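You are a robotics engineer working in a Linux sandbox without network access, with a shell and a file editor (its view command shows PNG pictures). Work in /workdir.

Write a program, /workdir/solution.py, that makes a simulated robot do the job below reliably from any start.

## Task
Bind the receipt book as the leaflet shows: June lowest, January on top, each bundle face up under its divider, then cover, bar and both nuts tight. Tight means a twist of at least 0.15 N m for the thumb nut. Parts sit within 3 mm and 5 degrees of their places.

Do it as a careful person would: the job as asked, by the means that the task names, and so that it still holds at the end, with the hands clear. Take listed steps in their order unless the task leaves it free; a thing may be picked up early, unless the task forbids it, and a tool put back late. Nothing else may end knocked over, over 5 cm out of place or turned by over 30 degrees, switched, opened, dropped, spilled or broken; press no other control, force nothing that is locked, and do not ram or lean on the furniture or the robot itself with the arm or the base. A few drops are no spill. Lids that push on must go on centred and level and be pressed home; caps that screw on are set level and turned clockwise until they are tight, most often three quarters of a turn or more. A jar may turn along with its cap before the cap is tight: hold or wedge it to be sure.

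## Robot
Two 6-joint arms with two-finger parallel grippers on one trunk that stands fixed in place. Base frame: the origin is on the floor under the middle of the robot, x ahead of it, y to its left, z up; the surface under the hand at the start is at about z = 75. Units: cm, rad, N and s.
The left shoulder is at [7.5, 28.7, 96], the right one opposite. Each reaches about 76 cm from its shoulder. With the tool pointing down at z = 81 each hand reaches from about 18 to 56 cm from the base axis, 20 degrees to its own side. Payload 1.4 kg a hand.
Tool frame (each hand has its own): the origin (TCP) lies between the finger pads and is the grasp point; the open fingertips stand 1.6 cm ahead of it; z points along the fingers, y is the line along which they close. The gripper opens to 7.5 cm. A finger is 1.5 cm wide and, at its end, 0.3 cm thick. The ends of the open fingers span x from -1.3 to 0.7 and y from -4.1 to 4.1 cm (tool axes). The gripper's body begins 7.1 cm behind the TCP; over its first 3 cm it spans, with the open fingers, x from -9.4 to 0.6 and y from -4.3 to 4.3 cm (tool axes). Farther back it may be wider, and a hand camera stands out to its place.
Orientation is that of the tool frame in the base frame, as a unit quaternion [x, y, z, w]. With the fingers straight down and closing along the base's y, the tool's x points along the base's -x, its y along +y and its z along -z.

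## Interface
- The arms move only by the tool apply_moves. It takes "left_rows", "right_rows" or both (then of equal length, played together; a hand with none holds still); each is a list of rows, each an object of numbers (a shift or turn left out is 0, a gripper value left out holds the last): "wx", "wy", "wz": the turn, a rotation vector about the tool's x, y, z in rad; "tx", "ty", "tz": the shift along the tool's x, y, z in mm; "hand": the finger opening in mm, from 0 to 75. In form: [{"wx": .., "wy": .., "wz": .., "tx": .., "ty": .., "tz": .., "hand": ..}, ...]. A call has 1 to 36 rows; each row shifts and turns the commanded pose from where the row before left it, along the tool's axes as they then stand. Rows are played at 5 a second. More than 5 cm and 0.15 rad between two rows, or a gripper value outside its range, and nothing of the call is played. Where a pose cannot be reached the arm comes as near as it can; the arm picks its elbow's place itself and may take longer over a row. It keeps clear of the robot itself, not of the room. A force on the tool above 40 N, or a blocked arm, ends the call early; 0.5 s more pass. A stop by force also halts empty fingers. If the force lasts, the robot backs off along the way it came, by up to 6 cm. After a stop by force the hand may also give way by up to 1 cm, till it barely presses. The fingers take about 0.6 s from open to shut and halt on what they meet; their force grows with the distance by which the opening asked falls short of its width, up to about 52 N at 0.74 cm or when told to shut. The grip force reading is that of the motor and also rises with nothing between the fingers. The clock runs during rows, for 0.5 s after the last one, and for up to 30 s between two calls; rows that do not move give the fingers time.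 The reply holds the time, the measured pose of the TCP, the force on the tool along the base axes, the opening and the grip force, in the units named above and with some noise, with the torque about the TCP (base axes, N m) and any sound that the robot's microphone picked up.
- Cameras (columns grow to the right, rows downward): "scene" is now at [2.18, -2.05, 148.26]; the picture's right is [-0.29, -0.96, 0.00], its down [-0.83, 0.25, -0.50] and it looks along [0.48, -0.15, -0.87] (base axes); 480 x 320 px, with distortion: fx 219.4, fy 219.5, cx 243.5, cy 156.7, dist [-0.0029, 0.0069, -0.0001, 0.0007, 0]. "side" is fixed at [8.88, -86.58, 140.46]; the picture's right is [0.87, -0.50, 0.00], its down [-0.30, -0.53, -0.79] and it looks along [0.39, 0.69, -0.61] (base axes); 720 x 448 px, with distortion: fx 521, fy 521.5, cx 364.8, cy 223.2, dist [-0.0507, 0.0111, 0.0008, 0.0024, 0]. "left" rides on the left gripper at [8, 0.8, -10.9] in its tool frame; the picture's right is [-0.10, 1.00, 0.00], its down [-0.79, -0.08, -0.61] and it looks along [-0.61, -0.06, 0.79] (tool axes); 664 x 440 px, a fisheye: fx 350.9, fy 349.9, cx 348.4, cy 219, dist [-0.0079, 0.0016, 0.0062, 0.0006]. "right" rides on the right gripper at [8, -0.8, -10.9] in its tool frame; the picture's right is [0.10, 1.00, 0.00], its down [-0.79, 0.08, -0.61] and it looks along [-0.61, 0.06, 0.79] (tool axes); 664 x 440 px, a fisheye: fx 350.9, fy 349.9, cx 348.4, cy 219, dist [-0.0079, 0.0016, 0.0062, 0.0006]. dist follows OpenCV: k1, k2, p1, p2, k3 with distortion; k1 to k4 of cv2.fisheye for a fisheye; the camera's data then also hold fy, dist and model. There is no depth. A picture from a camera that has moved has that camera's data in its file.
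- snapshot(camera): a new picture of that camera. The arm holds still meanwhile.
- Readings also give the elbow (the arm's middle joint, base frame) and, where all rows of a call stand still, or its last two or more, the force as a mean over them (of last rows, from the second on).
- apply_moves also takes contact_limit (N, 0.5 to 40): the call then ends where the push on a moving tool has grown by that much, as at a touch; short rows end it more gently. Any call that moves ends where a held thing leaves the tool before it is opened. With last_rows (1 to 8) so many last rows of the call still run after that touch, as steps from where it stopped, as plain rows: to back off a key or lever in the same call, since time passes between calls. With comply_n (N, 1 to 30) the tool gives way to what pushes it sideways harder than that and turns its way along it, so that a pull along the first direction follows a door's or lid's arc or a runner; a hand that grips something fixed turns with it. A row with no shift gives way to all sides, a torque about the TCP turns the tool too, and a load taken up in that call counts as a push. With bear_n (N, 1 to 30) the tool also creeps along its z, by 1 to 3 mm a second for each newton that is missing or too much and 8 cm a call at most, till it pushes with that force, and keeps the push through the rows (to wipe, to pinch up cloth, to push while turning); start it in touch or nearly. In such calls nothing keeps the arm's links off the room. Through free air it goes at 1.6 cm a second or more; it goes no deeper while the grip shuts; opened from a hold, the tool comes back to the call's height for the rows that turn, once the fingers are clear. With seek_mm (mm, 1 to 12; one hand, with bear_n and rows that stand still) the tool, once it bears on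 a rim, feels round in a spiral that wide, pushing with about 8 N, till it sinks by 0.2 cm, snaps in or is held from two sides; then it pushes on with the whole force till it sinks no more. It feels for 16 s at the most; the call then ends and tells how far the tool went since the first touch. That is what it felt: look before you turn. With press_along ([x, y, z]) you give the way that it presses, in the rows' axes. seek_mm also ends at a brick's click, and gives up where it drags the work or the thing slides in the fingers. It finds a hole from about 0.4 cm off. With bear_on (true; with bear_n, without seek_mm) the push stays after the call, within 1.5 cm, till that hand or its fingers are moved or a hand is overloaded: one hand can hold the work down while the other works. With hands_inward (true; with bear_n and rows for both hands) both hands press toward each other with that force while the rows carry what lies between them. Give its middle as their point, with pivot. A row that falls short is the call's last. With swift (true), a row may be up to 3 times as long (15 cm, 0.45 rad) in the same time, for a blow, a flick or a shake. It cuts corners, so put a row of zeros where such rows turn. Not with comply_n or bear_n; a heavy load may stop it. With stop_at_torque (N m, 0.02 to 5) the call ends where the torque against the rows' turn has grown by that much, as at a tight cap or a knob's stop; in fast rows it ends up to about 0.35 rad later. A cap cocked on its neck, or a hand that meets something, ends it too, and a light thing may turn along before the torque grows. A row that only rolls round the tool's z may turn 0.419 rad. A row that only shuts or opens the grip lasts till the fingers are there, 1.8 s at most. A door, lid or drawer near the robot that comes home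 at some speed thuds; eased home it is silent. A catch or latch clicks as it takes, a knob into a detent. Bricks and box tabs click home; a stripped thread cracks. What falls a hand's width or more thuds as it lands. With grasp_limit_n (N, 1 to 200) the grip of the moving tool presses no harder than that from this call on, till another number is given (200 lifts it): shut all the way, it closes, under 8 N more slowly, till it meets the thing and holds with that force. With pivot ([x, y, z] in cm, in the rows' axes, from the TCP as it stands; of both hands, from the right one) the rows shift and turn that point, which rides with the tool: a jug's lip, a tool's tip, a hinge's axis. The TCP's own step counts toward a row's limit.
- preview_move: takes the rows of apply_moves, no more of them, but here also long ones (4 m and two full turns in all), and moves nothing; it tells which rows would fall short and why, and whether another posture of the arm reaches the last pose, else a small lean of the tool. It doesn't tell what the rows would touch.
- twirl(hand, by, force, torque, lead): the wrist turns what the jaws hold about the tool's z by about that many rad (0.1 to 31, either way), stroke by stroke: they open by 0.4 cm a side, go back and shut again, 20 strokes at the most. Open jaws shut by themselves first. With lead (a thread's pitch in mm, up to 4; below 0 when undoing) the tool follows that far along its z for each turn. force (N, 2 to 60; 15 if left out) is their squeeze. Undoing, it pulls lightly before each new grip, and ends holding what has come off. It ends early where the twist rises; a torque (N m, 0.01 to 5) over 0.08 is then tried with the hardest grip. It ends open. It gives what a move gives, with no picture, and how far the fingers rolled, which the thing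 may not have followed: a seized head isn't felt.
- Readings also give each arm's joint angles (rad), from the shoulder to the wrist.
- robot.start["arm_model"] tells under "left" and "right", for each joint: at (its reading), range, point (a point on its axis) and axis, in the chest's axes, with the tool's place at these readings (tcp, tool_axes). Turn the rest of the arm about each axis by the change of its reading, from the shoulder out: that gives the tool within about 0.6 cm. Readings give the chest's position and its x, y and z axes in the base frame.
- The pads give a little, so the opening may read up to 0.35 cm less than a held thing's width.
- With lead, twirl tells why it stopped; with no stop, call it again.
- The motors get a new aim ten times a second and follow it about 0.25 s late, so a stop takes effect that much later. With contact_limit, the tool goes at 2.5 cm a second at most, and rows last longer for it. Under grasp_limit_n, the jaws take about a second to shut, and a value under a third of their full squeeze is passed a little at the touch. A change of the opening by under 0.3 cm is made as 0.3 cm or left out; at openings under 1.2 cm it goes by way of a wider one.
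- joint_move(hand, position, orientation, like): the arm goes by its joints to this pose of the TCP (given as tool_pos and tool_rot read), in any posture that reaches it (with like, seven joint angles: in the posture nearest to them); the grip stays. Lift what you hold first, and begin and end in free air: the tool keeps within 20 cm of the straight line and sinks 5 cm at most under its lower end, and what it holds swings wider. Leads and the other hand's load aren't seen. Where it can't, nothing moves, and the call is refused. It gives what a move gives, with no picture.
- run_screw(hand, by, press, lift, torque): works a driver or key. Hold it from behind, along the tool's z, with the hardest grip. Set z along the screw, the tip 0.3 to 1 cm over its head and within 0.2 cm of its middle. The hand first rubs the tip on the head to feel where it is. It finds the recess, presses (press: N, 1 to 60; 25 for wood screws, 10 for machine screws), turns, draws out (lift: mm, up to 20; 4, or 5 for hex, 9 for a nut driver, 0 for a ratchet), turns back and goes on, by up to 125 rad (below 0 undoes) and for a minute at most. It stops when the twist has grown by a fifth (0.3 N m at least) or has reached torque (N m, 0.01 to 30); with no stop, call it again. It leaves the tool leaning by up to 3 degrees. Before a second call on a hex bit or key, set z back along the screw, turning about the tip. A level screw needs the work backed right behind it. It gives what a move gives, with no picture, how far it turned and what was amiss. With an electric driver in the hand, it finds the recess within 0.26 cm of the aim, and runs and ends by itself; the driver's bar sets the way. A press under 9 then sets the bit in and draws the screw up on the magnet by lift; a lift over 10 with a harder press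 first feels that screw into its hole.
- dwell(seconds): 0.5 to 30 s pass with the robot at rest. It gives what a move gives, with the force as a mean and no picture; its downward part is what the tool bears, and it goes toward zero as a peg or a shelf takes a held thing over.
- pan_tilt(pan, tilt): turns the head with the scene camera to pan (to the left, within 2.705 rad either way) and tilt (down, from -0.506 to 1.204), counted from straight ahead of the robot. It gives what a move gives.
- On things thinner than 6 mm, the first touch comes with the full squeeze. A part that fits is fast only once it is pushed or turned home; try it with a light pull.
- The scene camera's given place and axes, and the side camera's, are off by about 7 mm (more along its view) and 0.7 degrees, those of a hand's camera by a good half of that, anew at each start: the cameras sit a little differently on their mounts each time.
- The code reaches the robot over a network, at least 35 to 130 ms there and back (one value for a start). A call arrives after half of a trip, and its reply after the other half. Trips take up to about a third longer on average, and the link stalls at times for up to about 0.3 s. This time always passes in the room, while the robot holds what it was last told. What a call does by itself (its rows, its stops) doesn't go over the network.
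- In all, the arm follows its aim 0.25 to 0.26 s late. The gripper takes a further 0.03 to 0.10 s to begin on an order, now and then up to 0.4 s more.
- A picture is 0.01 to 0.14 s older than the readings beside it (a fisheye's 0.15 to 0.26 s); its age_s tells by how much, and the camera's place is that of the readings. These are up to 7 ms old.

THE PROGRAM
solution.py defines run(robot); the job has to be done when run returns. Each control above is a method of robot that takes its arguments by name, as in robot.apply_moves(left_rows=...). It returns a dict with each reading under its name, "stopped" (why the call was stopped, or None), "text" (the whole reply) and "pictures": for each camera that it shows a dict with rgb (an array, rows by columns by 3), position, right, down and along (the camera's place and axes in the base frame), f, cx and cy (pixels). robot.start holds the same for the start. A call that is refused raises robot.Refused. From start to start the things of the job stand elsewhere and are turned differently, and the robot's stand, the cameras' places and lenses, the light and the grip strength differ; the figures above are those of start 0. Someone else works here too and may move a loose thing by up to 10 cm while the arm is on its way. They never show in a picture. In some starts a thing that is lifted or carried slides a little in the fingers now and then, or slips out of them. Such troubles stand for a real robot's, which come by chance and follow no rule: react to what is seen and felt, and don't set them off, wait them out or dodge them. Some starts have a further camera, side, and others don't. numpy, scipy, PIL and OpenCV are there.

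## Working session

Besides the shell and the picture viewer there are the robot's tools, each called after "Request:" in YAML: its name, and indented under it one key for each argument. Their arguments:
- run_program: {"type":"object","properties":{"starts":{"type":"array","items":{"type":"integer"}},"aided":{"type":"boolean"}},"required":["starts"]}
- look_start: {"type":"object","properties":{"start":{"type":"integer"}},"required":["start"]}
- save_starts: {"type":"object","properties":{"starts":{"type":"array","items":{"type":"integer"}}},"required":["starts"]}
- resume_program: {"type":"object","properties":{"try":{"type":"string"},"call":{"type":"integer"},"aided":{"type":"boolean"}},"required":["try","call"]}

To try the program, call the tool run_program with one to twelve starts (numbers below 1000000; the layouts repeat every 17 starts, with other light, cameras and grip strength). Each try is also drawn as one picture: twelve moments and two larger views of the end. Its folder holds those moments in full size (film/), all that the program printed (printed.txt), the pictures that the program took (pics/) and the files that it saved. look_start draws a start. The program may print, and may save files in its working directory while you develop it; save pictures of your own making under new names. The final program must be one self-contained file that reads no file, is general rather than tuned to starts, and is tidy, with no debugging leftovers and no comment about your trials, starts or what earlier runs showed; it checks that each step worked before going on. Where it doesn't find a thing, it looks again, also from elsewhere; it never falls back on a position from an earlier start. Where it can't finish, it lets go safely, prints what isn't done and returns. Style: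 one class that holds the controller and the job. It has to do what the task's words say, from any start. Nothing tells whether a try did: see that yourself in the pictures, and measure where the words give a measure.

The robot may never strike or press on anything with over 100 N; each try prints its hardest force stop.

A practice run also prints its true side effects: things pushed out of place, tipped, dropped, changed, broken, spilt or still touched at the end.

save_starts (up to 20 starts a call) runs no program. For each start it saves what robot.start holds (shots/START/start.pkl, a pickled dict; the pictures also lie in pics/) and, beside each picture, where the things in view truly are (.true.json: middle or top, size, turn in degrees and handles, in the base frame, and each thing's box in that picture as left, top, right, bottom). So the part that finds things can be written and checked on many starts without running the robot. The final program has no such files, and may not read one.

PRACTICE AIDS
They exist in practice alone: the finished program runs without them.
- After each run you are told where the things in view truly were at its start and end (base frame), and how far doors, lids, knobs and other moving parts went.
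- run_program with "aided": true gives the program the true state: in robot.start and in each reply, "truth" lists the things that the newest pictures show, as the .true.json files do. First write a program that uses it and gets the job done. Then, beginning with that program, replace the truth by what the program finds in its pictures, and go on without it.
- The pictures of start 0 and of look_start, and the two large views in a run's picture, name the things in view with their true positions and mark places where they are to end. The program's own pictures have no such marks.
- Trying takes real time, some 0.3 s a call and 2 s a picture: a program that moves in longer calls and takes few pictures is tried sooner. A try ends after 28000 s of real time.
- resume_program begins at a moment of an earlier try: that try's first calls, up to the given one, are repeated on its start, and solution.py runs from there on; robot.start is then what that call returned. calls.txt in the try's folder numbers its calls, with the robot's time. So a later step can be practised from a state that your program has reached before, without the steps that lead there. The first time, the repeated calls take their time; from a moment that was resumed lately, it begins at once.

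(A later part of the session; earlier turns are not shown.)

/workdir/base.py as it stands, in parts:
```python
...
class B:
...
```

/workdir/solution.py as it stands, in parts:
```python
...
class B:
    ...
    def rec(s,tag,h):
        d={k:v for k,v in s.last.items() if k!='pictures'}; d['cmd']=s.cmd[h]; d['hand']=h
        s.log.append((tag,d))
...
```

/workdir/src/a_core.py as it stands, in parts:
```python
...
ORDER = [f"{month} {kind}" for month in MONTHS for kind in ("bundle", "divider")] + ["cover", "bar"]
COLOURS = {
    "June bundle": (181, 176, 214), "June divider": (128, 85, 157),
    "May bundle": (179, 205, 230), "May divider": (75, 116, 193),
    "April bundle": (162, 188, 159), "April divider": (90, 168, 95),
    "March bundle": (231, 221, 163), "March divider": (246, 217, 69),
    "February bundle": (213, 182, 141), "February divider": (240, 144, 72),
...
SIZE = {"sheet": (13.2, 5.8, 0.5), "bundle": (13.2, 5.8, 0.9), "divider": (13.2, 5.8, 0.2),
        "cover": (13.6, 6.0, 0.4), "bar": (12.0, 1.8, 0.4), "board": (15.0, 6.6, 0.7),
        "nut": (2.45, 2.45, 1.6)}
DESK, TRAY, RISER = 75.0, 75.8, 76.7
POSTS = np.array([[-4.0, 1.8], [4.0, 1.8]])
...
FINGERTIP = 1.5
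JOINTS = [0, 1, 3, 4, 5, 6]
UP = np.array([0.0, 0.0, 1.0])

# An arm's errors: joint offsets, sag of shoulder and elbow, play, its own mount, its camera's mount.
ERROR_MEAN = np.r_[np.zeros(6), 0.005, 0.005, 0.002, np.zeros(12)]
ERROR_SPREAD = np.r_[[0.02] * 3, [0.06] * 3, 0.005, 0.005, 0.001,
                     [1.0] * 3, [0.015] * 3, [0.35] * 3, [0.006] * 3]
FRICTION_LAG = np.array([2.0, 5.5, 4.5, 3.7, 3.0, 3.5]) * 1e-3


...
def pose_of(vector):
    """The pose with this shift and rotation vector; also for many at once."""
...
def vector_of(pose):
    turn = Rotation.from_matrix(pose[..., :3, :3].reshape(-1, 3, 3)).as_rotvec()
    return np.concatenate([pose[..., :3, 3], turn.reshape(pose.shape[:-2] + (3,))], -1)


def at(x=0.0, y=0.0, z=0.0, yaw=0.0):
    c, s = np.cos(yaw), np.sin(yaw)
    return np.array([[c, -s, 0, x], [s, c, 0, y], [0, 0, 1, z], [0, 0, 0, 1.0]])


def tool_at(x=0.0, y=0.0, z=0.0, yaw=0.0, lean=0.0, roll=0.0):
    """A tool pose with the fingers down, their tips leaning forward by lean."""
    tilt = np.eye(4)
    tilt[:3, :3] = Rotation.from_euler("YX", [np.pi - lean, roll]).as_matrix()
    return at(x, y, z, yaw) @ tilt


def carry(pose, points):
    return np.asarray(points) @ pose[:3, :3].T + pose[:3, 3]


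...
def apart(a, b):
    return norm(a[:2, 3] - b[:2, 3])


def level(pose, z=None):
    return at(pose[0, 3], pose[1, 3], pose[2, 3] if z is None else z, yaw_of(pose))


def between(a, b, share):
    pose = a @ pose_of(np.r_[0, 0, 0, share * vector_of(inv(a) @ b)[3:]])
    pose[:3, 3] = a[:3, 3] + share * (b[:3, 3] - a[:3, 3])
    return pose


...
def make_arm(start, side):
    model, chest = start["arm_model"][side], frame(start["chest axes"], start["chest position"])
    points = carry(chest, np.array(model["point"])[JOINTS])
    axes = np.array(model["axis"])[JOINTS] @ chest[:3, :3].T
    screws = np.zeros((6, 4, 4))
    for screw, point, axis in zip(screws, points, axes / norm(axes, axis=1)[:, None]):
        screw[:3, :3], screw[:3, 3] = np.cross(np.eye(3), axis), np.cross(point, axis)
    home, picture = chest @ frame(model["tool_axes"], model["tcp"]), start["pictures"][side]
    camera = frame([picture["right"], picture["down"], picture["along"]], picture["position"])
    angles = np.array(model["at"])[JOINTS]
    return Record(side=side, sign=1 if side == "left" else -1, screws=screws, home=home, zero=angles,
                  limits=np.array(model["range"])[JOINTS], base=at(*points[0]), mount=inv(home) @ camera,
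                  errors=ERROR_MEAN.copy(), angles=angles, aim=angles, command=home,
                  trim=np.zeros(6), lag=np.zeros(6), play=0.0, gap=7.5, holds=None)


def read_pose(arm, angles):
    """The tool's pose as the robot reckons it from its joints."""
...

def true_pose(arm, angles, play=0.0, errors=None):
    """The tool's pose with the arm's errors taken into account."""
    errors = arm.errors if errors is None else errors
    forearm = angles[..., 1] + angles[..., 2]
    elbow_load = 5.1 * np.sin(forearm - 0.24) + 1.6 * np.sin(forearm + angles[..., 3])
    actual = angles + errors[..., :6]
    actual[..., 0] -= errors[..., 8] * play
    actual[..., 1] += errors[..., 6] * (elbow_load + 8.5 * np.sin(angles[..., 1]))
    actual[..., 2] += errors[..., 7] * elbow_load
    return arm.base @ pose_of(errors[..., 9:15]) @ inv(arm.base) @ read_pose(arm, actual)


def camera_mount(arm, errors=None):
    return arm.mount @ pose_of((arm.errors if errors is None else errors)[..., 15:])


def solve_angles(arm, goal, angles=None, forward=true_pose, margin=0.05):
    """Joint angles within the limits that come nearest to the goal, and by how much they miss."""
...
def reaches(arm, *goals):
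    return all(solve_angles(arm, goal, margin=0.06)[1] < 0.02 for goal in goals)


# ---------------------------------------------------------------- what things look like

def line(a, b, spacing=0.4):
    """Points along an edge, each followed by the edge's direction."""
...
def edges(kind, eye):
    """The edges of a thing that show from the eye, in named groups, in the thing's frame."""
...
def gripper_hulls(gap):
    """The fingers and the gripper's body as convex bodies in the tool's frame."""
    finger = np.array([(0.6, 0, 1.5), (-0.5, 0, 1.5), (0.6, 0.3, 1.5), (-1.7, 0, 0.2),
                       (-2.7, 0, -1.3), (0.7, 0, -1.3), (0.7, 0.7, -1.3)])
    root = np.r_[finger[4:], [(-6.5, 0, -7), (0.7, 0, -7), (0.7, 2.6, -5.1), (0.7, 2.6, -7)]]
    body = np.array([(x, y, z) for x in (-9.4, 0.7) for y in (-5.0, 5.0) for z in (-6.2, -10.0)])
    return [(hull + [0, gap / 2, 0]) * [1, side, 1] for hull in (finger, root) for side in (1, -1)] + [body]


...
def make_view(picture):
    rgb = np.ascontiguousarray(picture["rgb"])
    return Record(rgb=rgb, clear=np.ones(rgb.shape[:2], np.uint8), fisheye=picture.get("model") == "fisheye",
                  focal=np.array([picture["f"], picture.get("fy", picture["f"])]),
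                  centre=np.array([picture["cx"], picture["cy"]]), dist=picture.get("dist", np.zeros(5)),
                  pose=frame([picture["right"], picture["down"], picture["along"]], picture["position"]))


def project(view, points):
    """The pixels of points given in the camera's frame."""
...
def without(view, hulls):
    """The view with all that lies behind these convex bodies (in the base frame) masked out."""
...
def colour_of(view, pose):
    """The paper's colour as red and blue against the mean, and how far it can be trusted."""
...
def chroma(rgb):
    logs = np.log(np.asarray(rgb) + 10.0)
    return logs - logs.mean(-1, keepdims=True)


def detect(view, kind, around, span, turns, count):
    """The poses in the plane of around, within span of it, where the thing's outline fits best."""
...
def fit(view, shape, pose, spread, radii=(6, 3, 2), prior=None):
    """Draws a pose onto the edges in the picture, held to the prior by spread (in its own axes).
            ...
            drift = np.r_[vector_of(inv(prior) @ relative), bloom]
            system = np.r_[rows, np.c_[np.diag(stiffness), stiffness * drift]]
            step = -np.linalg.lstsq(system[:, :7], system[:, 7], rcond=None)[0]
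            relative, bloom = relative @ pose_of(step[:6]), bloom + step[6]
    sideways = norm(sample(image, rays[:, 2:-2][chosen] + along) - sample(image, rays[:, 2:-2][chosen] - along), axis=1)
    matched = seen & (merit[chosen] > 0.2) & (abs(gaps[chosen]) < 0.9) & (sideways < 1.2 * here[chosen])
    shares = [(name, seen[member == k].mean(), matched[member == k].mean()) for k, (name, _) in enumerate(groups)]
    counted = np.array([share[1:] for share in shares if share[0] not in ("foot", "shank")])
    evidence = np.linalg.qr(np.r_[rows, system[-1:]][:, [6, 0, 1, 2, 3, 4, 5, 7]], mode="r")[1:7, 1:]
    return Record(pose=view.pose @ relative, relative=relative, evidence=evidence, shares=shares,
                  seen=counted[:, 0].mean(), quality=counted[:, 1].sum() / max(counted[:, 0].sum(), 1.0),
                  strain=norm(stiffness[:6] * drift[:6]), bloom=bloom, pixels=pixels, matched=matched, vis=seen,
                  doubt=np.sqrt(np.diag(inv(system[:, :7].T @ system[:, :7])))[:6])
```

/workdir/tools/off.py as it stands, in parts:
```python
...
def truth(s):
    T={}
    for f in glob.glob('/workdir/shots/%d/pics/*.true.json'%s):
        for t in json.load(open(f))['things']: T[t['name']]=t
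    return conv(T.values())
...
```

View /workdir/v/f_2_027_right.png

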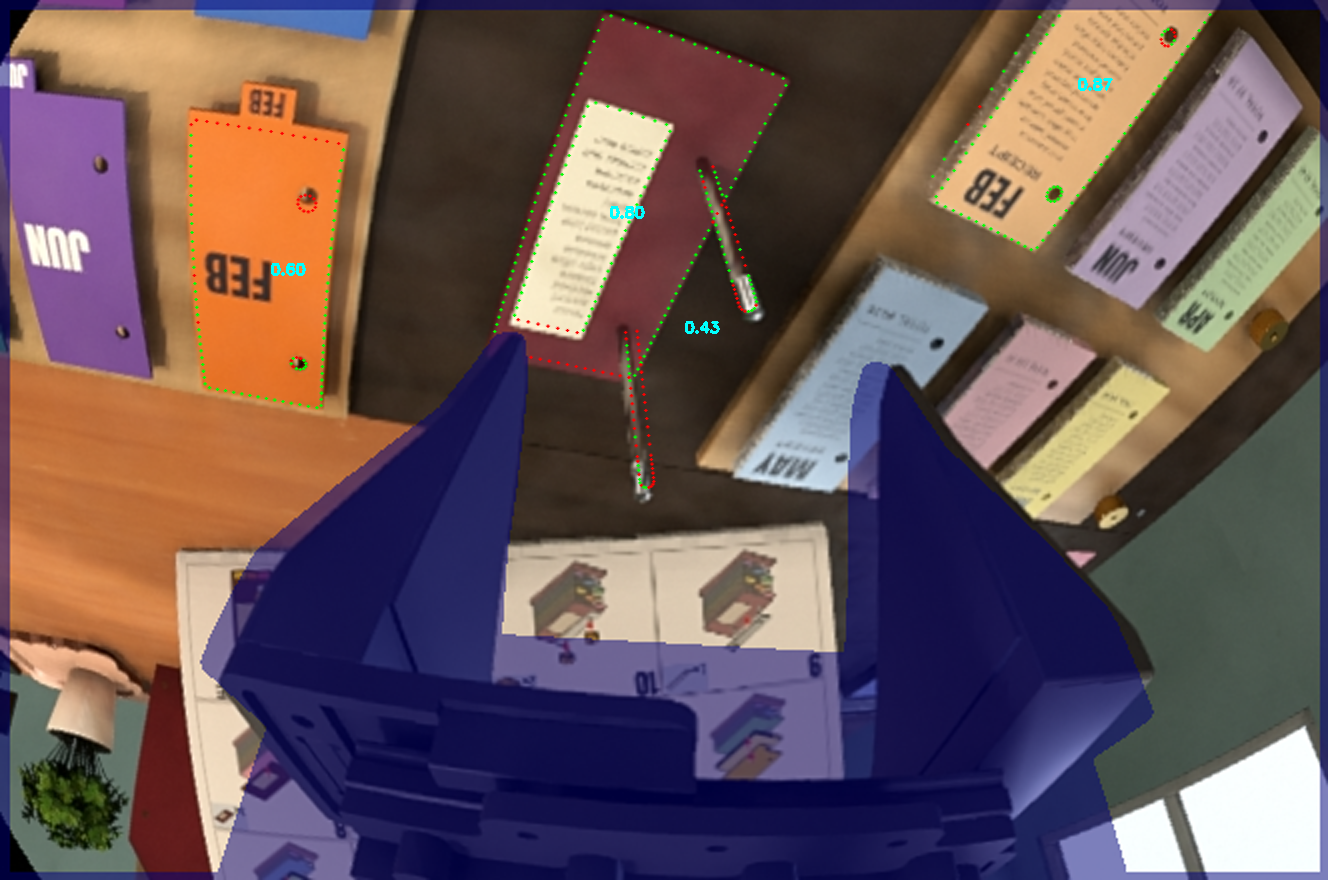

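```bash
cd /workdir; python - <<'E'
s=open('src/a_core.py').read()
def R(a,b):
    global s
    assert s.count(a)==1,a
    s=s.replace(a,b)
R('''# An arm's errors: joint offsets, sag of shoulder and elbow, play, its own mount, its camera's mount.
ERROR_MEAN = np.r_[np.zeros(6), 0.005, 0.005, 0.002, np.zeros(12)]
ERROR_SPREAD = np.r_[[0.02] * 3, [0.06] * 3, 0.005, 0.005, 0.001,
                     [1.0] * 3, [0.015] * 3, [0.35] * 3, [0.006] * 3]
FRICTION_LAG = np.array([2.0, 5.5, 4.5, 3.7, 3.0, 3.5]) * 1e-3
''','''# An arm's errors: joint offsets, sag of shoulder and elbow, its own mount, its camera's mount.
ERROR_MEAN = np.r_[np.zeros(6), 0.005, 0.005, np.zeros(12)]
ERROR_SPREAD = np.r_[[0.02] * 3, [0.06] * 3, 0.005, 0.005, [1.0] * 3, [0.015] * 3, [0.35] * 3, [0.006] * 3]
# How far each link trails its command, and the part of that which the readings miss (rad).
LAG = np.array([4.0, 5.5, 4.5, 3.7, 3.5, 4.0]) * 1e-3
PLAY = np.array([2.0, 0.0, 0.0, 0.0, 0.8, 0.8]) * 1e-3
# The plate that carries the arms.
PLATE = np.array([(x, y, z) for x in (5.0, 17.0) for y in (-40.0, 40.0) for z in (83.0, 85.0)])
''')
R('def true_pose(arm, angles, play=0.0, errors=None):','def true_pose(arm, angles, errors=None):')
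R('    actual[..., 0] -= errors[..., 8] * play\n','')
R('errors[..., 9:15]','errors[..., 8:14]'); R('[..., 15:]','[..., 14:]')
R('lag=np.zeros(6), play=0.0, gap=7.5, holds=None','lag=np.zeros(6), gap=7.5, holds=None')
R('''    return all(solve_angles(arm, goal, margin=0.06)[1] < 0.02 for goal in goals)
''','''    """Whether the arm gets to all these poses, its camera clear of the robot's plate."""
    return all(((goal @ arm.mount)[:3:2, 3] > PLATE.max(0)[::2] + 2.5).any()
               and solve_angles(arm, goal, margin=0.06)[1] < 0.02 for goal in goals)
''')
R('''    body = np.array([(x, y, z) for x in (-9.4, 0.7) for y in (-5.0, 5.0) for z in (-6.2, -10.0)])''',
'''    body = np.array([(x, y, z) for x, z in ((0.7, -6.2), (-7.6, -6.2), (-9.4, -7.1), (-9.4, -16), (0.7, -16))
                     for y in (-5.0, 5.0)])''')
R('''    evidence = np.linalg.qr(np.r_[rows, system[-1:]][:, [6, 0, 1, 2, 3, 4, 5, 7]], mode="r")[1:7, 1:]''',
'''    system[:, 7] += system[:, :7] @ step
    evidence = np.linalg.qr(np.r_[system[:-7], system[-1:]][:, [6, 0, 1, 2, 3, 4, 5, 7]], mode="r")[1:7, 1:]''')
s+='''

def grip_for(kind, lean, yaw=0.0):
    """The tool's pose, in the thing's frame, that takes it by its edges."""
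    depth = {"bundle": 0.85, "nut": 1.15}.get(kind, SIZE[kind][2] + 0.45)
    return tool_at(0, 0, -depth, yaw, lean) @ at(z=-FINGERTIP)
'''
open('src/a_core.py','w').write(s)
E
cat > tools/t2.py <<'E'
from off import *
LE=np.radians([12,8,16,4,20,0,24,28,32])
for s in (0,1,2,3,5,7,8,9,11,13,16):
    st=pickle.load(open('../shots/%d/start.pkl'%s,'rb')); T=truth(s)
    for s2 in (s+17,):
        if s2<29: T={**truth(s2),**T}
    A=[make_arm(st,h) for h in('left','right')]; B=T['board'][1]; out=[]
    def direct(k,P):
        for l in LE[:7]:
            for a in A:
                g=grip_for(k,l); H=B@at(z=9.2+SIZE[k][2])
                if reaches(a,P@g,at(z=3)@P@g,H@g,H@at(y=-4.5)@g): return a.side[0]+'%d'%round(np.degrees(l))
    for n in ORDER:
        if n not in T: out.append('?'); continue
        k,P=T[n]; r=direct(k,P)
        if not r:
          for l in LE:
            for a in A:
              for y in(0,2,-2):
                S=B@at(-16,y,SIZE[k][2]-.7); g=grip_for(k,l)
                if not r and reaches(a,P@g,at(z=3)@P@g,S@g,at(z=3)@S@g) and direct(k,S): r='[%s%d,%d>%s]'%(a.side[0],round(np.degrees(l)),y,direct(k,S))
        out.append(r or 'XX')
    print(s,B[:2,3],' '.join(out))
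    for x,y in POSTS:
        print('    ',[[sum(reaches(a,B@at(x,y,10)@grip_for('nut',l,w)) for w in np.radians(np.arange(-180,180,15)))*15 for l in np.radians([0,10,20,28])] for a in A],end='')
    print()
E
cd tools; time python t2.py
```

```text
0 [ 51.1 -12. ] r12 r12 [l24,0>r12] r12 [l12,0>r12] r12 [l12,0>r12] r12 r12 r12 [l16,0>r12] r12 r16 r12
     [[0, 0, 0, 75], [240, 225, 225, 210]]     [[0, 0, 0, 0], [0, 0, 120, 150]]
1 [ 51.1 -17. ] r12 r12 r16 r12 r16 r12 [l20,2>r12] r12 r12 r12 [l20,2>r12] r12 r20 r12
     [[0, 0, 0, 0], [240, 240, 225, 210]]     [[0, 0, 0, 0], [45, 0, 165, 165]]
2 [41.1 -7. ] r8 r12 r12 r4 XX r12 l24 r4 r8 r12 l24 r4 r12 r4
     [[90, 165, 165, 150], [240, 240, 210, 210]]     [[0, 0, 120, 135], [195, 225, 225, 210]]
3 [46.1 -7. ] r16 r12 [l12,0>r12] r12 [l12,0>r12] r12 [l12,0>r12] r12 r12 r12 [l12,0>r12] r12 r12 r12
     [[15, 105, 135, 135], [240, 240, 225, 210]]     [[0, 0, 0, 90], [30, 0, 165, 165]]
5 [ 46.1 -17. ] r12 r12 r12 r12 r12 r12 [l12,2>r12] r12 r12 r12 r24 r12 r12 r12
     [[0, 0, 0, 60], [240, 240, 210, 210]]     [[0, 0, 0, 0], [180, 225, 225, 210]]
7 [36.1 -2. ] l8 r12 l12 l4 l8 r12 l12 r4 l8 r12 l12 r4 r12 r4
     [[165, 165, 165, 150], [240, 225, 225, 210]]     [[180, 165, 165, 165], [240, 225, 225, 210]]
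8 [41.1  3. ] l8 r12 l12 l4 l8 r12 l12 r4 l8 r12 l12 r4 r12 r4
     [[180, 180, 165, 165], [180, 225, 225, 210]]     [[135, 180, 180, 165], [0, 0, 135, 150]]
9 [41.1 -2. ] XX r12 l12 r4 XX r12 l12 r4 r8 r12 l12 r4 r12 r4
     [[180, 165, 165, 165], [240, 225, 225, 225]]     [[45, 180, 165, 150], [90, 240, 210, 180]]
11 [ 41.1 -12. ] r8 r12 r12 r4 XX r12 XX r4 r8 r12 r24 r4 r12 r4
     [[30, 0, 135, 135], [240, 225, 225, 210]]     [[0, 0, 0, 105], [240, 225, 225, 210]]
13 [46.1 -2. ] l24 r12 l24 r12 l24 r12 l24 r12 r12 r12 l24 r12 r12 r12
     [[90, 180, 165, 165], [180, 240, 225, 210]]     [[0, 0, 90, 135], [0, 0, 105, 135]]
16 [46.1  3. ] l12 r16 l12 l12 l12 r16 l12 r16 l12 r16 l12 r16 r16 r16
     [[165, 180, 180, 165], [75, 225, 180, 165]]     [[15, 0, 150, 150], [0, 0, 0, 90]]
real	0m11.880s
user	0m11.962s
sys	0m0.044s
```

```bash
cd /workdir; cut -c1-100 runs/006_start7/printed.txt | head -24; grep -o "would meet[^;.]*" runs/006_start7/printed.txt | sort | uniq -c | head -3; cd tools; python - <<'E'
from off import *
st=pickle.load(open('../shots/7/start.pkl','rb')); print(st['pictures'].keys())
ims=[]
for s,c in((0,'side'),(7,'scene')):
    st=pickle.load(open('../shots/%d/start.pkl'%s,'rb')); v=make_view(st['pictures'][c]); im=cv2.convertScaleAbs(v.rgb[...,::-1],alpha=1.6)
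    for x,col in((15,(0,255,0)),(17,(0,0,255))):
        for y in np.arange(-50,51,5):
            cv2.circle(im,tuple(np.int32(project(v,carry(inv(v.pose),[x,y,85.])).round())),1,col,-1)
    ims.append(cv2.resize(im,(700,450)))
cv2.imwrite('../v/a.png',np.hstack(ims))
E
```

```text
-31 -15 [77, 77, 77, 77, 77, 77]
-31 -8 [77, 77, 77, 77, 77, 77]
{'stopped': None, 'text': "right hand would fall short: row 2, 3, 4, 5, 6 (row 2: the arm would meet
-31 0 [None, 77, 77, 77, 77, 77]
-31 8 [None, None, 77, 77, 77, 77]
-31 16 [None, None, None, 79, 78, 77]
-31 24 [None, None, None, None, 80, 77]
-31 32 [None, None, None, None, 82, 82]
-10 -15 [77, 77, 77, 77, 77, 77]
-10 -8 [77, 77, 77, 77, 77, 77]
-10 0 [77, 77, 77, 77, 77, 77]
-10 8 [77, 77, 77, 77, 77, 77]
-10 16 [79, 79, 79, 79, 78, 77]
-10 24 [80, 80, 80, 80, 80, 77]
-10 32 [82, 82, 82, 82, 82, 82]
{'stopped': None, 'text': 'every row is in reach', 'every row is in reach': '', 'truth': [{'name': '
      2 would meet the robot's body
dict_keys(['scene', 'right', 'left', 'side'])
```

View /workdir/v/a.png

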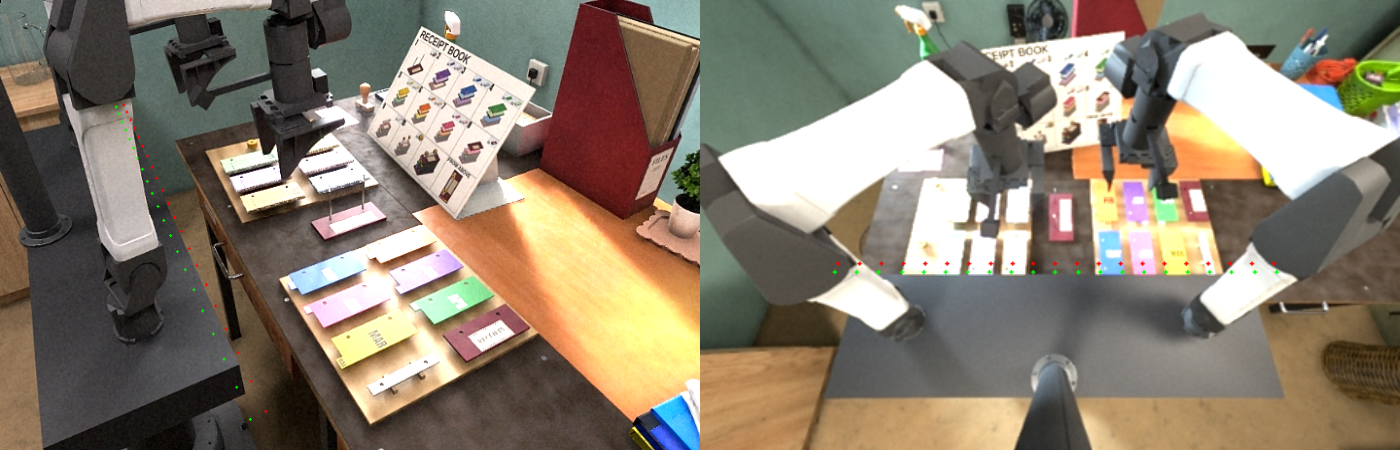

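```bash
cd /workdir/tools; grep -m2 "fall short" ../runs/006_start7/printed.txt | cut -c1-420; grep -n "for x in\|for z in" ../runs/006_start7/solution.py; python - <<'E'
from off import *
from scipy.optimize import least_squares
V=[make_view(pickle.load(open('../shots/%d/start.pkl'%s,'rb'))['pictures'][c]) for s,c in((0,'side'),(7,'scene'))]
px=[np.array([242*720/700,368*448/450]),np.array([(1267-700)*480/700,276*320/450])]
r=least_squares(lambda p:np.concatenate([project(v,carry(inv(v.pose),p))-u for v,u in zip(V,px)]),[15,-45,84]); print(r.x,r.fun)
E
```

```text
{'stopped': None, 'text': "right hand would fall short: row 2, 3, 4, 5, 6 (row 2: the arm would meet the robot's body; short by 0.8 cm and 0.0 rad; another posture of the arm reaches the last pose)", 'right hand would fall short': "row 2, 3, 4, 5, 6 (row 2: the arm would meet the robot's body; short by 0.8 cm and 0.0 rad; another posture of the arm reaches the last pose)", 'truth': [{'name': 'posted back board', 'cen
86:        for x in(22,23.5,25,27,29,31):
88:            for z in(77,78,79,80,82,84):
[ 15.79 -45.54  88.63] [-2.84  1.67 -0.61 -8.74]
```

```bash
cd /workdir; python - <<'E'
s=open('src/a_core.py').read()
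def R(a,b):
    global s
    assert s.count(a)==1,a
    s=s.replace(a,b)
R('for x in (5.0, 17.0) for y in (-40.0, 40.0) for z in (83.0, 85.0)','for x in (5.0, 15.5) for y in (-45.0, 45.0) for z in (80.0, 85.0)')
R('((goal @ arm.mount)[:3:2, 3] > PLATE.max(0)[::2] + 2.5).any()','((goal @ arm.mount)[:3:2, 3] > PLATE.max(0)[::2] + [3.8, 1.6]).any()')
open('src/a_core.py','w').write(s)
E
cat > src/b_map.py <<'E'


# ---------------------------------------------------------------- calibration and naming

def rest_height(kind):
    return {"board": DESK, "nut": TRAY}.get(kind, RISER) + SIZE[kind][2]


def calibrate(arms, sightings):
    """Adjusts the arms' errors and the sighted things' poses till the pictures agree."""
    things = list({id(s.thing): s.thing for s in sightings if s.thing}.values())
    columns = {id(arm): 20 * k + np.arange(20) for k, arm in enumerate(arms)}
    columns.update({id(thing): 40 + 6 * k + np.arange(6) for k, thing in enumerate(things)})
    state = np.concatenate([arm.errors for arm in arms] + [vector_of(thing.pose) for thing in things])
    mean = np.concatenate([ERROR_MEAN] * 2 + [vector_of(level(t.pose, rest_height(t.kind))) for t in things])
    spread = np.concatenate([ERROR_SPREAD] * 2
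                            + [(50, 50, 0.4 if t.kind == "sheet" else 0.05, 0.003, 0.003, 1) for t in things])
    nudges = 1e-5 * np.eye(27, 26, -1)
    for tolerance in (1e4, 300, 50, 15, 10):
        normal, pull = np.diag(spread ** -2.0), (state - mean) / spread ** 2
        for s in sightings:
            arm, used = s.view.arm, columns[id(s.view.arm)]
            errors = state[used] + nudges[:, :20]
            relative = inv(camera_mount(arm, errors))
            if s.thing:
                used = np.r_[used, columns[id(s.thing)]]
                place = pose_of(state[used[20:]] + nudges[:, 20:])
                relative = relative @ inv(true_pose(arm, s.view.angles, errors)) @ place
            root, rest = s.fit.evidence[:, :6], s.fit.evidence[:, 6]
            noise = root * ([0.08] * 3 + [0.004] * 3)
            whiten = inv(np.linalg.cholesky(np.eye(6) + noise @ noise.T))
            misses = (vector_of(inv(s.fit.relative) @ relative) @ root.T + rest) @ whiten.T
            slope = (misses[1:len(used) + 1] - misses[0]) / 1e-5
            weight = 1 / (1 + misses[0] @ misses[0] / tolerance)
            normal[np.ix_(used, used)] += weight * slope @ slope.T
            pull[used] += weight * slope @ misses[0]
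        state = state - np.linalg.solve(normal, pull)
    for arm in arms:
        arm.errors = state[columns[id(arm)]]
    for thing in things:
        thing.pose = pose_of(state[columns[id(thing)]])


def name_by_colour(colours):
    """Matches seen colours to the parts' names, allowing for a colour cast and for paler pictures."""
    known, colours, cast, strength = chroma(list(COLOURS.values())), np.array(colours), 0.0, 1.0
    for _ in range(4):
        seen, named = linear_sum_assignment(((colours[:, None] - cast - strength * known) ** 2).sum(2))
        cast = (colours[seen] - strength * known[named]).sum(0) / (len(seen) + 2)
        strength = (((colours[seen] - cast) * known[named]).sum() + 0.1) / ((known[named] ** 2).sum() + 0.1)
    return {list(COLOURS)[name]: index for index, name in zip(seen, named)}


def looked_at(view, z):
    """The middle of what the view shows at this height."""
    sight = view.pose[:3, :3] @ [0, -0.15 * view.fisheye, 1]
    return at(*(view.pose[:3, 3] + sight * (z - view.pose[2, 3]) / min(sight[2], -0.3)))


def best_fit(view, kind, poses, spread, **options):
    fits = [fit(view, kind, pose, spread, **options) for pose in poses]
    fits = [f for f in fits if f.seen > 0.45 and f.quality > 0.66 and f.strain < 5]
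    return max(fits, key=lambda f: f.quality - 0.01 * f.strain, default=None)


def locate(view, kind, pose, span=1.5, spread=LYING):
    """The thing's pose in the picture, if it lies about where it is expected."""
    turns = [0.0] if kind == "nut" else 0.05 * np.arange(-3, 4)
    return best_fit(view, kind, detect(view, kind, pose, span, turns, 3), spread)
E
cat > src/c_job.py <<'E'


class Binder:
    """The controller and the job."""

    def __init__(self, robot):
        self.robot = robot
        self.arms = [make_arm(robot.start, side) for side in ("left", "right")]
        self.things = {}
        self.stack = []
        self.free_spots = []
        self.book_seen_by = None

    # ------------------------------------------------------------ moving

    def rows_to(self, arm, goals, pace):
        """Rows that ease the tool through these true poses, leading each joint by its lag."""
        poses = [true_pose(arm, arm.aim), *goals]
        legs = np.array([vector_of(inv(a) @ b) for a, b in zip(poses, goals)])
        ends = np.r_[0, np.cumsum(np.maximum(norm(legs[:, :3], axis=1) / pace, norm(legs[:, 3:], axis=1) / 0.11) + 1e-6)]
        times = np.linspace(0, 1, int(ends[-1] + 2.7))[1:]
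        rows = []
        for place in np.interp(ends[-1] * (times - 0.05 * np.sin(2 * np.pi * times)), ends, np.arange(len(poses))):
            leg = min(int(place), len(goals) - 1)
            angles = solve_angles(arm, between(poses[leg], poses[leg + 1], place - leg), arm.aim, margin=0.04)[0]
            arm.lag, arm.aim = np.clip(arm.lag + 8 * (angles - arm.aim), -LAG, LAG), angles
            before, arm.command = arm.command, read_pose(arm, arm.aim + arm.trim + arm.lag)
            rows += rows_between(before, arm.command)
        return rows

    def play(self, arm, rows, free=True, **options):
        """Plays the rows and returns why they were stopped, if so. In free air the arm's droop is learnt."""
        for first in range(0, len(rows), 36):
            reply = self.robot.apply_moves(**{arm.side + "_rows": rows[first:first + 36]}, **options)
            upset = reply["stopped"] or any("reach" in key or "short" in key for key in reply)
            if upset:
                break
        angles = np.array(reply[arm.side + "_joint angles"])[JOINTS]
        pose = read_pose(arm, angles)
        pose[:3, 3] = reply[arm.side + "_tool_pos"]
        angles = solve_angles(arm, pose, angles, read_pose, -0.01)[0]
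        arm.angles, arm.gap = angles - PLAY * arm.lag / LAG, reply[arm.side + "_finger_gap"]
        arm.force, arm.torque = np.array(reply[arm.side + "_force"]), np.array(reply[arm.side + "_ft_torque"])
        if upset:
            arm.command, arm.aim, arm.trim = pose, arm.angles, np.zeros(6)
        elif free:
            arm.aim, arm.trim = arm.angles, np.clip(arm.trim + arm.aim - arm.angles, -0.04, 0.04)
        return reply["stopped"]

    def move(self, arm, *goals, pace=3.0, free=True):
        stopped = self.play(arm, self.rows_to(arm, goals, pace), free)
        if stopped:
            raise RuntimeError(f"the {arm.side} hand was stopped: {stopped}")
        if arm.holds and arm.gap < SIZE[arm.holds.kind][1] - 0.9:
            raise RuntimeError(f"the {arm.holds.name} slipped out of the fingers")

    def settle(self, arm, goal, within=0.06):
        """Moves to the goal in free air and corrects by the readings."""
        for _ in range(5):
            self.move(arm, goal, pace=1.0)
            miss = vector_of(inv(goal) @ self.tool(arm))
            if norm(miss[:3]) < within and norm(miss[3:]) < within / 6:
                break

    def travel(self, arm, goal):
        """Goes up, across and down to the goal, over the posts where they are near the way."""
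        start, height = self.tool(arm), 82.0
        board = self.things.get("board")
        if not board or min(apart(between(start, goal, s), board.pose) for s in np.linspace(0, 1, 15)) < 20:
            height = CRUISE
        ways = [start.copy(), goal.copy()] if apart(start, goal) > 2.5 else []
        for way in ways:
            way[:3:2, 3] = np.maximum(way[:3:2, 3], [26.0, height])
        self.move(arm, *ways, goal)

    def park(self, arm):
        rest = tool_at(26, 34 * arm.sign, 93)
        if apart(self.tool(arm), rest) > 4 or self.tool(arm)[2, 3] < 90:
            self.travel(arm, rest)

    def make_room(self, arm):
        self.park(self.other(arm))

    def other(self, arm):
        return self.arms[arm is self.arms[0]]

    def tool(self, arm):
        return true_pose(arm, arm.angles)

    def shut(self, arm, force):
        self.play(arm, [{"hand": 0.0}, {}], False, grasp_limit_n=force)

    def open(self, arm, gap=7.5):
        arm.holds = None
        for _ in range(3):
            if abs(arm.gap - gap) > 0.31:
                self.play(arm, [{"hand": 10 * gap}], False)

    # ------------------------------------------------------------ looking

    def look(self, arm):
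        self.play(arm, [{}], False)
        view = make_view(self.robot.snapshot(camera=arm.side)["pictures"][arm.side])
        tool = self.tool(arm)
        view.arm, view.angles, view.pose = arm, arm.angles, tool @ camera_mount(arm)
        return without(view, [carry(tool, hull) for hull in gripper_hulls(arm.gap)] + [PLATE])

    def discover(self, view, marks, first):
        """Sightings of the board and of any sheets in the view; new ones join the marks."""
        spread = (1.5, 1.5, 1.5, 0.08, 0.08, 0.1) if first else (1.0, 1.0, 0.7, 0.03, 0.03, 0.06)
        fits = [(kind, best_fit(view, kind, [pose], spread)) for kind, count in (("board", 2), ("sheet", 12))
                for z in rest_height(kind) + np.array([0, -2, 2] if first else [0])
                for pose in detect(view, kind, looked_at(view, z), 26, 0.06 * np.arange(-4, 5), count)]
        sightings = []
        for kind, found in sorted((pair for pair in fits if pair[1]), key=lambda pair: -pair[1].quality):
            if found.seen < 0.65 or found.quality < 0.72 or any(apart(s.fit.pose, found.pose) < 5 for s in sightings):
                continue
            known = [m for m in marks if m.kind == kind and (kind == "board" or m.arm is view.arm)
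                     and apart(m.pose, found.pose) < (9 if kind == "board" else 3.5)]
            if not known:
                known = [Record(kind=kind, pose=found.pose, arm=view.arm, colours=[])]
                marks += known
            known[0].colours.append(colour_of(view, found.pose))
            sightings.append(Record(view=view, thing=known[0], fit=found))
        return sightings

    def survey_poses(self, arm, marks):
        """Views from high up, then from all sides of what has been found so far."""
        for y, z, yaw, lean, roll in ((20, 99, 0, 0.05, 0), (10, 96, -0.4, 0.15, -0.1), (24, 96, 0.35, 0.1, 0.1)):
            yield tool_at(28, y * arm.sign, z, yaw * arm.sign, lean, roll * arm.sign)
        for x, y, z, yaw, lean, roll in ((-6, 2, 91, 0, 0.2, 0), (-9, 24, 89, 0.1, -0.1, 0.1), (2, 28, 88, 0.5, 0.3, 0),
                                         (2, 16, 87, 0, 0.05, -0.2), (-10, 14, 88, -0.6, 0.4, 0),
                                         (-3, 2, 89, 0.3, 0.25, 0.2)):
            boards = [m for m in marks if m.kind == "board"]
            middle = max(boards, key=lambda m: len(m.colours)).pose[:2, 3] if boards else (42, 0)
            pose = tool_at(max(middle[0] + x, 27), middle[1] + y * arm.sign, z, yaw * arm.sign, lean, roll * arm.sign)
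            yield within_reach(arm, pose)

    def survey(self):
        """Finds the things and, from the same pictures, the errors of both arms and their cameras."""
        marks, views, sightings, fingers = [], [], [], []
        for arm in self.arms[::-1]:
            self.make_room(arm)
            self.open(arm)
            for pose in self.survey_poses(arm, marks):
                self.move(arm, pose)
                views.append(self.look(arm))
                sightings += self.discover(views[-1], marks, sum(s.view.arm is arm for s in sightings) < 3)
                calibrate(self.arms, sightings)
            mean = np.mean([view.rgb for view in views if view.arm is arm], 0).astype(np.uint8)
            view = Record(**{**vars(views[-1]), "rgb": mean, "pose": arm.mount, "clear": np.ones_like(views[-1].clear)})
            fingers.append(Record(view=view, thing=None, fit=fit(view, "fingers", np.eye(4), [0.4] * 3 + [0.01] * 3,
                                                                 (24, 12, 6, 3, 2))))
        self.name_marks(marks)
        for _ in range(2):
            calibrate(self.arms, sightings + fingers)
            sightings = []
            for view in views:
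                view.pose = true_pose(view.arm, view.angles) @ camera_mount(view.arm)
                near = [t for t in self.things.values() if apart(t.pose, looked_at(view, TRAY)) < 22]
                sightings += [Record(view=view, thing=t, fit=locate(view, t.kind, t.pose, 2.0, ROUGH)) for t in near]
            sightings = [s for s in sightings if s.fit]
        calibrate(self.arms, sightings + fingers)
        self.views = views

    def name_marks(self, marks):
        merged = []
        for mark in sorted(marks, key=lambda m: -len(m.colours)):
            same = [m for m in merged if apart(m.pose, mark.pose) < 4]
            if same:
                same[0].colours += mark.colours
            else:
                merged.append(mark)
        sheets = [m for m in merged if m.kind == "sheet"]
        boards = [m for m in merged if m.kind == "board"]
        if not boards or not sheets:
            raise RuntimeError("the back board and the sheets were not found")
        colours = [np.average([c for c, _ in m.colours], 0, [w for _, w in m.colours]) for m in sheets]
        for name, mark in [("board", boards[0])] + [(n, sheets[k]) for n, k in name_by_colour(colours).items()]:
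            kind = name.split()[-1]
            self.things[name] = Record(name=name, kind=kind, pose=level(mark.pose, rest_height(kind)))
E
python - <<'E'
s=open('/workdir/src/a_core.py').read()
def R(a,b):
    global s
    assert s.count(a)==1,a
    s=s.replace(a,b)
R('''JOINTS = [0''','''CRUISE = 87.3
# How far a fitted pose may stray from the expected one (shifts, then turns).
LYING = (0.5, 0.5, 0.12, 0.008, 0.008, 0.05)
ROUGH = (0.7, 0.7, 0.4, 0.02, 0.02, 0.05)
LOOSE = (0.7, 0.7, 0.6, 0.15, 0.12, 0.08)
JOINTS = [0''')
R('''

# ---------------------------------------------------------------- what things look like''','''

def within_reach(arm, goal):
    """The goal, drawn toward the middle of the arm's workspace as far as that is needed."""
    middle = tool_at(34, 24 * arm.sign, goal[2, 3], lean=0.4)
    poses = (between(goal, middle, share) for share in np.linspace(0, 1, 21))
    return next((pose for pose in poses if reaches(arm, pose)), middle)


def rows_between(a, b, limits=(4.8, 0.145)):
    whole = vector_of(inv(a) @ b)
    count = int(max(norm(whole[:3]) / limits[0], norm(whole[3:]) / limits[1])) + 1
    poses = [between(a, b, k / count) for k in range(count + 1)]
    steps = [vector_of(inv(p) @ q) * [10, 10, 10, 1, 1, 1] for p, q in zip(poses, poses[1:])]
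    return [dict(zip(("tx", "ty", "tz", "wx", "wy", "wz"), step.tolist())) for step in steps]


# ---------------------------------------------------------------- what things look like''')
open('/workdir/src/a_core.py','w').write(s)
E
cat > src/dev.py <<'E'


# ======================= development wrapper =======================
import pickle, os, sys, traceback, time
np.set_printoptions(linewidth=200, suppress=True, precision=2)
COL = dict(purple='June', blue='May', green='April', yellow='March', orange='February', pink='January')
def conv(ts):
    out = {}
    for t in ts:
        n = t['name']; k = [k for k in ('bundle', 'divider', 'cover', 'bar', 'board', 'nut') if k in n]
        if not k or 'centre' not in t: continue
        k = k[0]; name = (COL[n.split()[0]] + ' ' + k) if k in ('bundle', 'divider') else k
        P = at(t['centre'][0], t['centre'][1], 75.7 if k == 'board' else t['foot_top_z'][1], np.radians(t.get('yaw', -90) + 90))
        out[name] = P @ at(0.6) if k in ('divider', 'board') else P
    return out
LOG = None
def log(*a):
    global LOG
    if LOG is None: LOG = open('log.txt', 'w')
    print('[%d %.0f]' % (W.n, W.t), *a, file=LOG, flush=True)
class Wrap:
    def __init__(s, r):
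        s.r = r; s.start = r.start; s.Refused = r.Refused; s.n = 0; s.t = 0; s.rec = []; s.truth = conv(r.start.get('truth', [])); s.last = r.start
    def __getattr__(s, k):
        f = getattr(s.r, k)
        def call(**kw):
            d = f(**kw); s.n += 1; s.t = d.get('time_s', s.t); s.truth.update(conv(d.get('truth', [])))
            e = {a: b for a, b in d.items() if a not in ('pictures', 'text') and (a != 'truth' or k == 'snapshot')}
            if k != 'apply_moves' or d['stopped']: e['text'] = d['text'][:1500]
            e['pictures'] = {c: {a: b for a, b in p.items() if a != 'rgb'} for c, p in d.get('pictures', {}).items()}
            s.rec.append((k, kw, e))
            if 'left_tool_pos' in d: s.last = d
            odd = [(a, d[a]) for a in d if a not in s.start and a not in ('truth', 'every row is in reach') and 'mean' not in a]
            if d.get('stopped') or odd: log('  !', k, d.get('stopped'), str(odd)[:300])
            return d
        return call
def err(name, P):
    if name not in W.truth: return ''
    v = vector_of(inv(W.truth[name]) @ P); return 'err ' + show(v)
def show(v):
    v = vector_of(v) if np.ndim(v) == 2 else v
    return '%.1f,%.1f,%.1fmm %.1f,%.1f,%.1fdeg' % (*(v[:3] * 10), *np.degrees(v[3:]))
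def hook(name, after=None, before=None):
    f = getattr(Binder, name)
    def g(s, *a, **k):
        if before: before(s, *a, **k)
        r = f(s, *a, **k)
        if after: after(s, r, *a, **k)
        return r
    setattr(Binder, name, g)
def checkpoint(s, tag):
    os.makedirs('state', exist_ok=True)
    pickle.dump({k: v for k, v in vars(s).items() if k not in ('robot', 'views')}, open('state/%04d_%s.pkl' % (W.n, tag.replace(' ', '_')), 'wb'))
def surveyed(s, r):
    for a in s.arms: log(a.side, 'errors/spread', (a.errors - ERROR_MEAN) / ERROR_SPREAD)
    log('missing', [n for n in ORDER if n not in s.things])
    if 'board' in W.truth:
        G = W.truth['board'] @ inv(s.things['board'].pose)
        log('gauge', err('board', s.things['board'].pose), 'wrong', [(n, err(n, G @ t.pose)) for n, t in s.things.items() if n in W.truth and t.pose is not None and apart(G @ t.pose, W.truth[n]) > .4])
    checkpoint(s, 'survey')
hook('survey', surveyed)
def run(robot):
    global W
    W = Wrap(robot)
    try:
        main(W)
    except Exception:
        log(traceback.format_exc()); print(traceback.format_exc()[-600:])
    pickle.dump(({k: ({c: {a: b for a, b in p.items() if a != 'rgb'} for c, p in v.items()} if k == 'pictures' else v) for k, v in robot.start.items()}, W.rec), open('rec.pkl', 'wb'))
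E
cat > build.sh <<'E'
#!/bin/bash
# build.sh final | build.sh main_file
cd /workdir/src
if [ "$1" = final ]; then cat a_core.py b_map.py c_job.py d_job.py > ../solution.py; else cat a_core.py b_map.py c_job.py d_job.py dev.py hooks.py $1 > ../solution.py; fi
python -m py_compile ../solution.py && wc -l ../solution.py
E
chmod +x build.sh; touch src/d_job.py src/hooks.py
cat > src/m_survey.py <<'E'
def main(W):
    b = Binder(W); b.survey()
E
./build.sh m_survey.py
```

```text
733 ../solution.py
```

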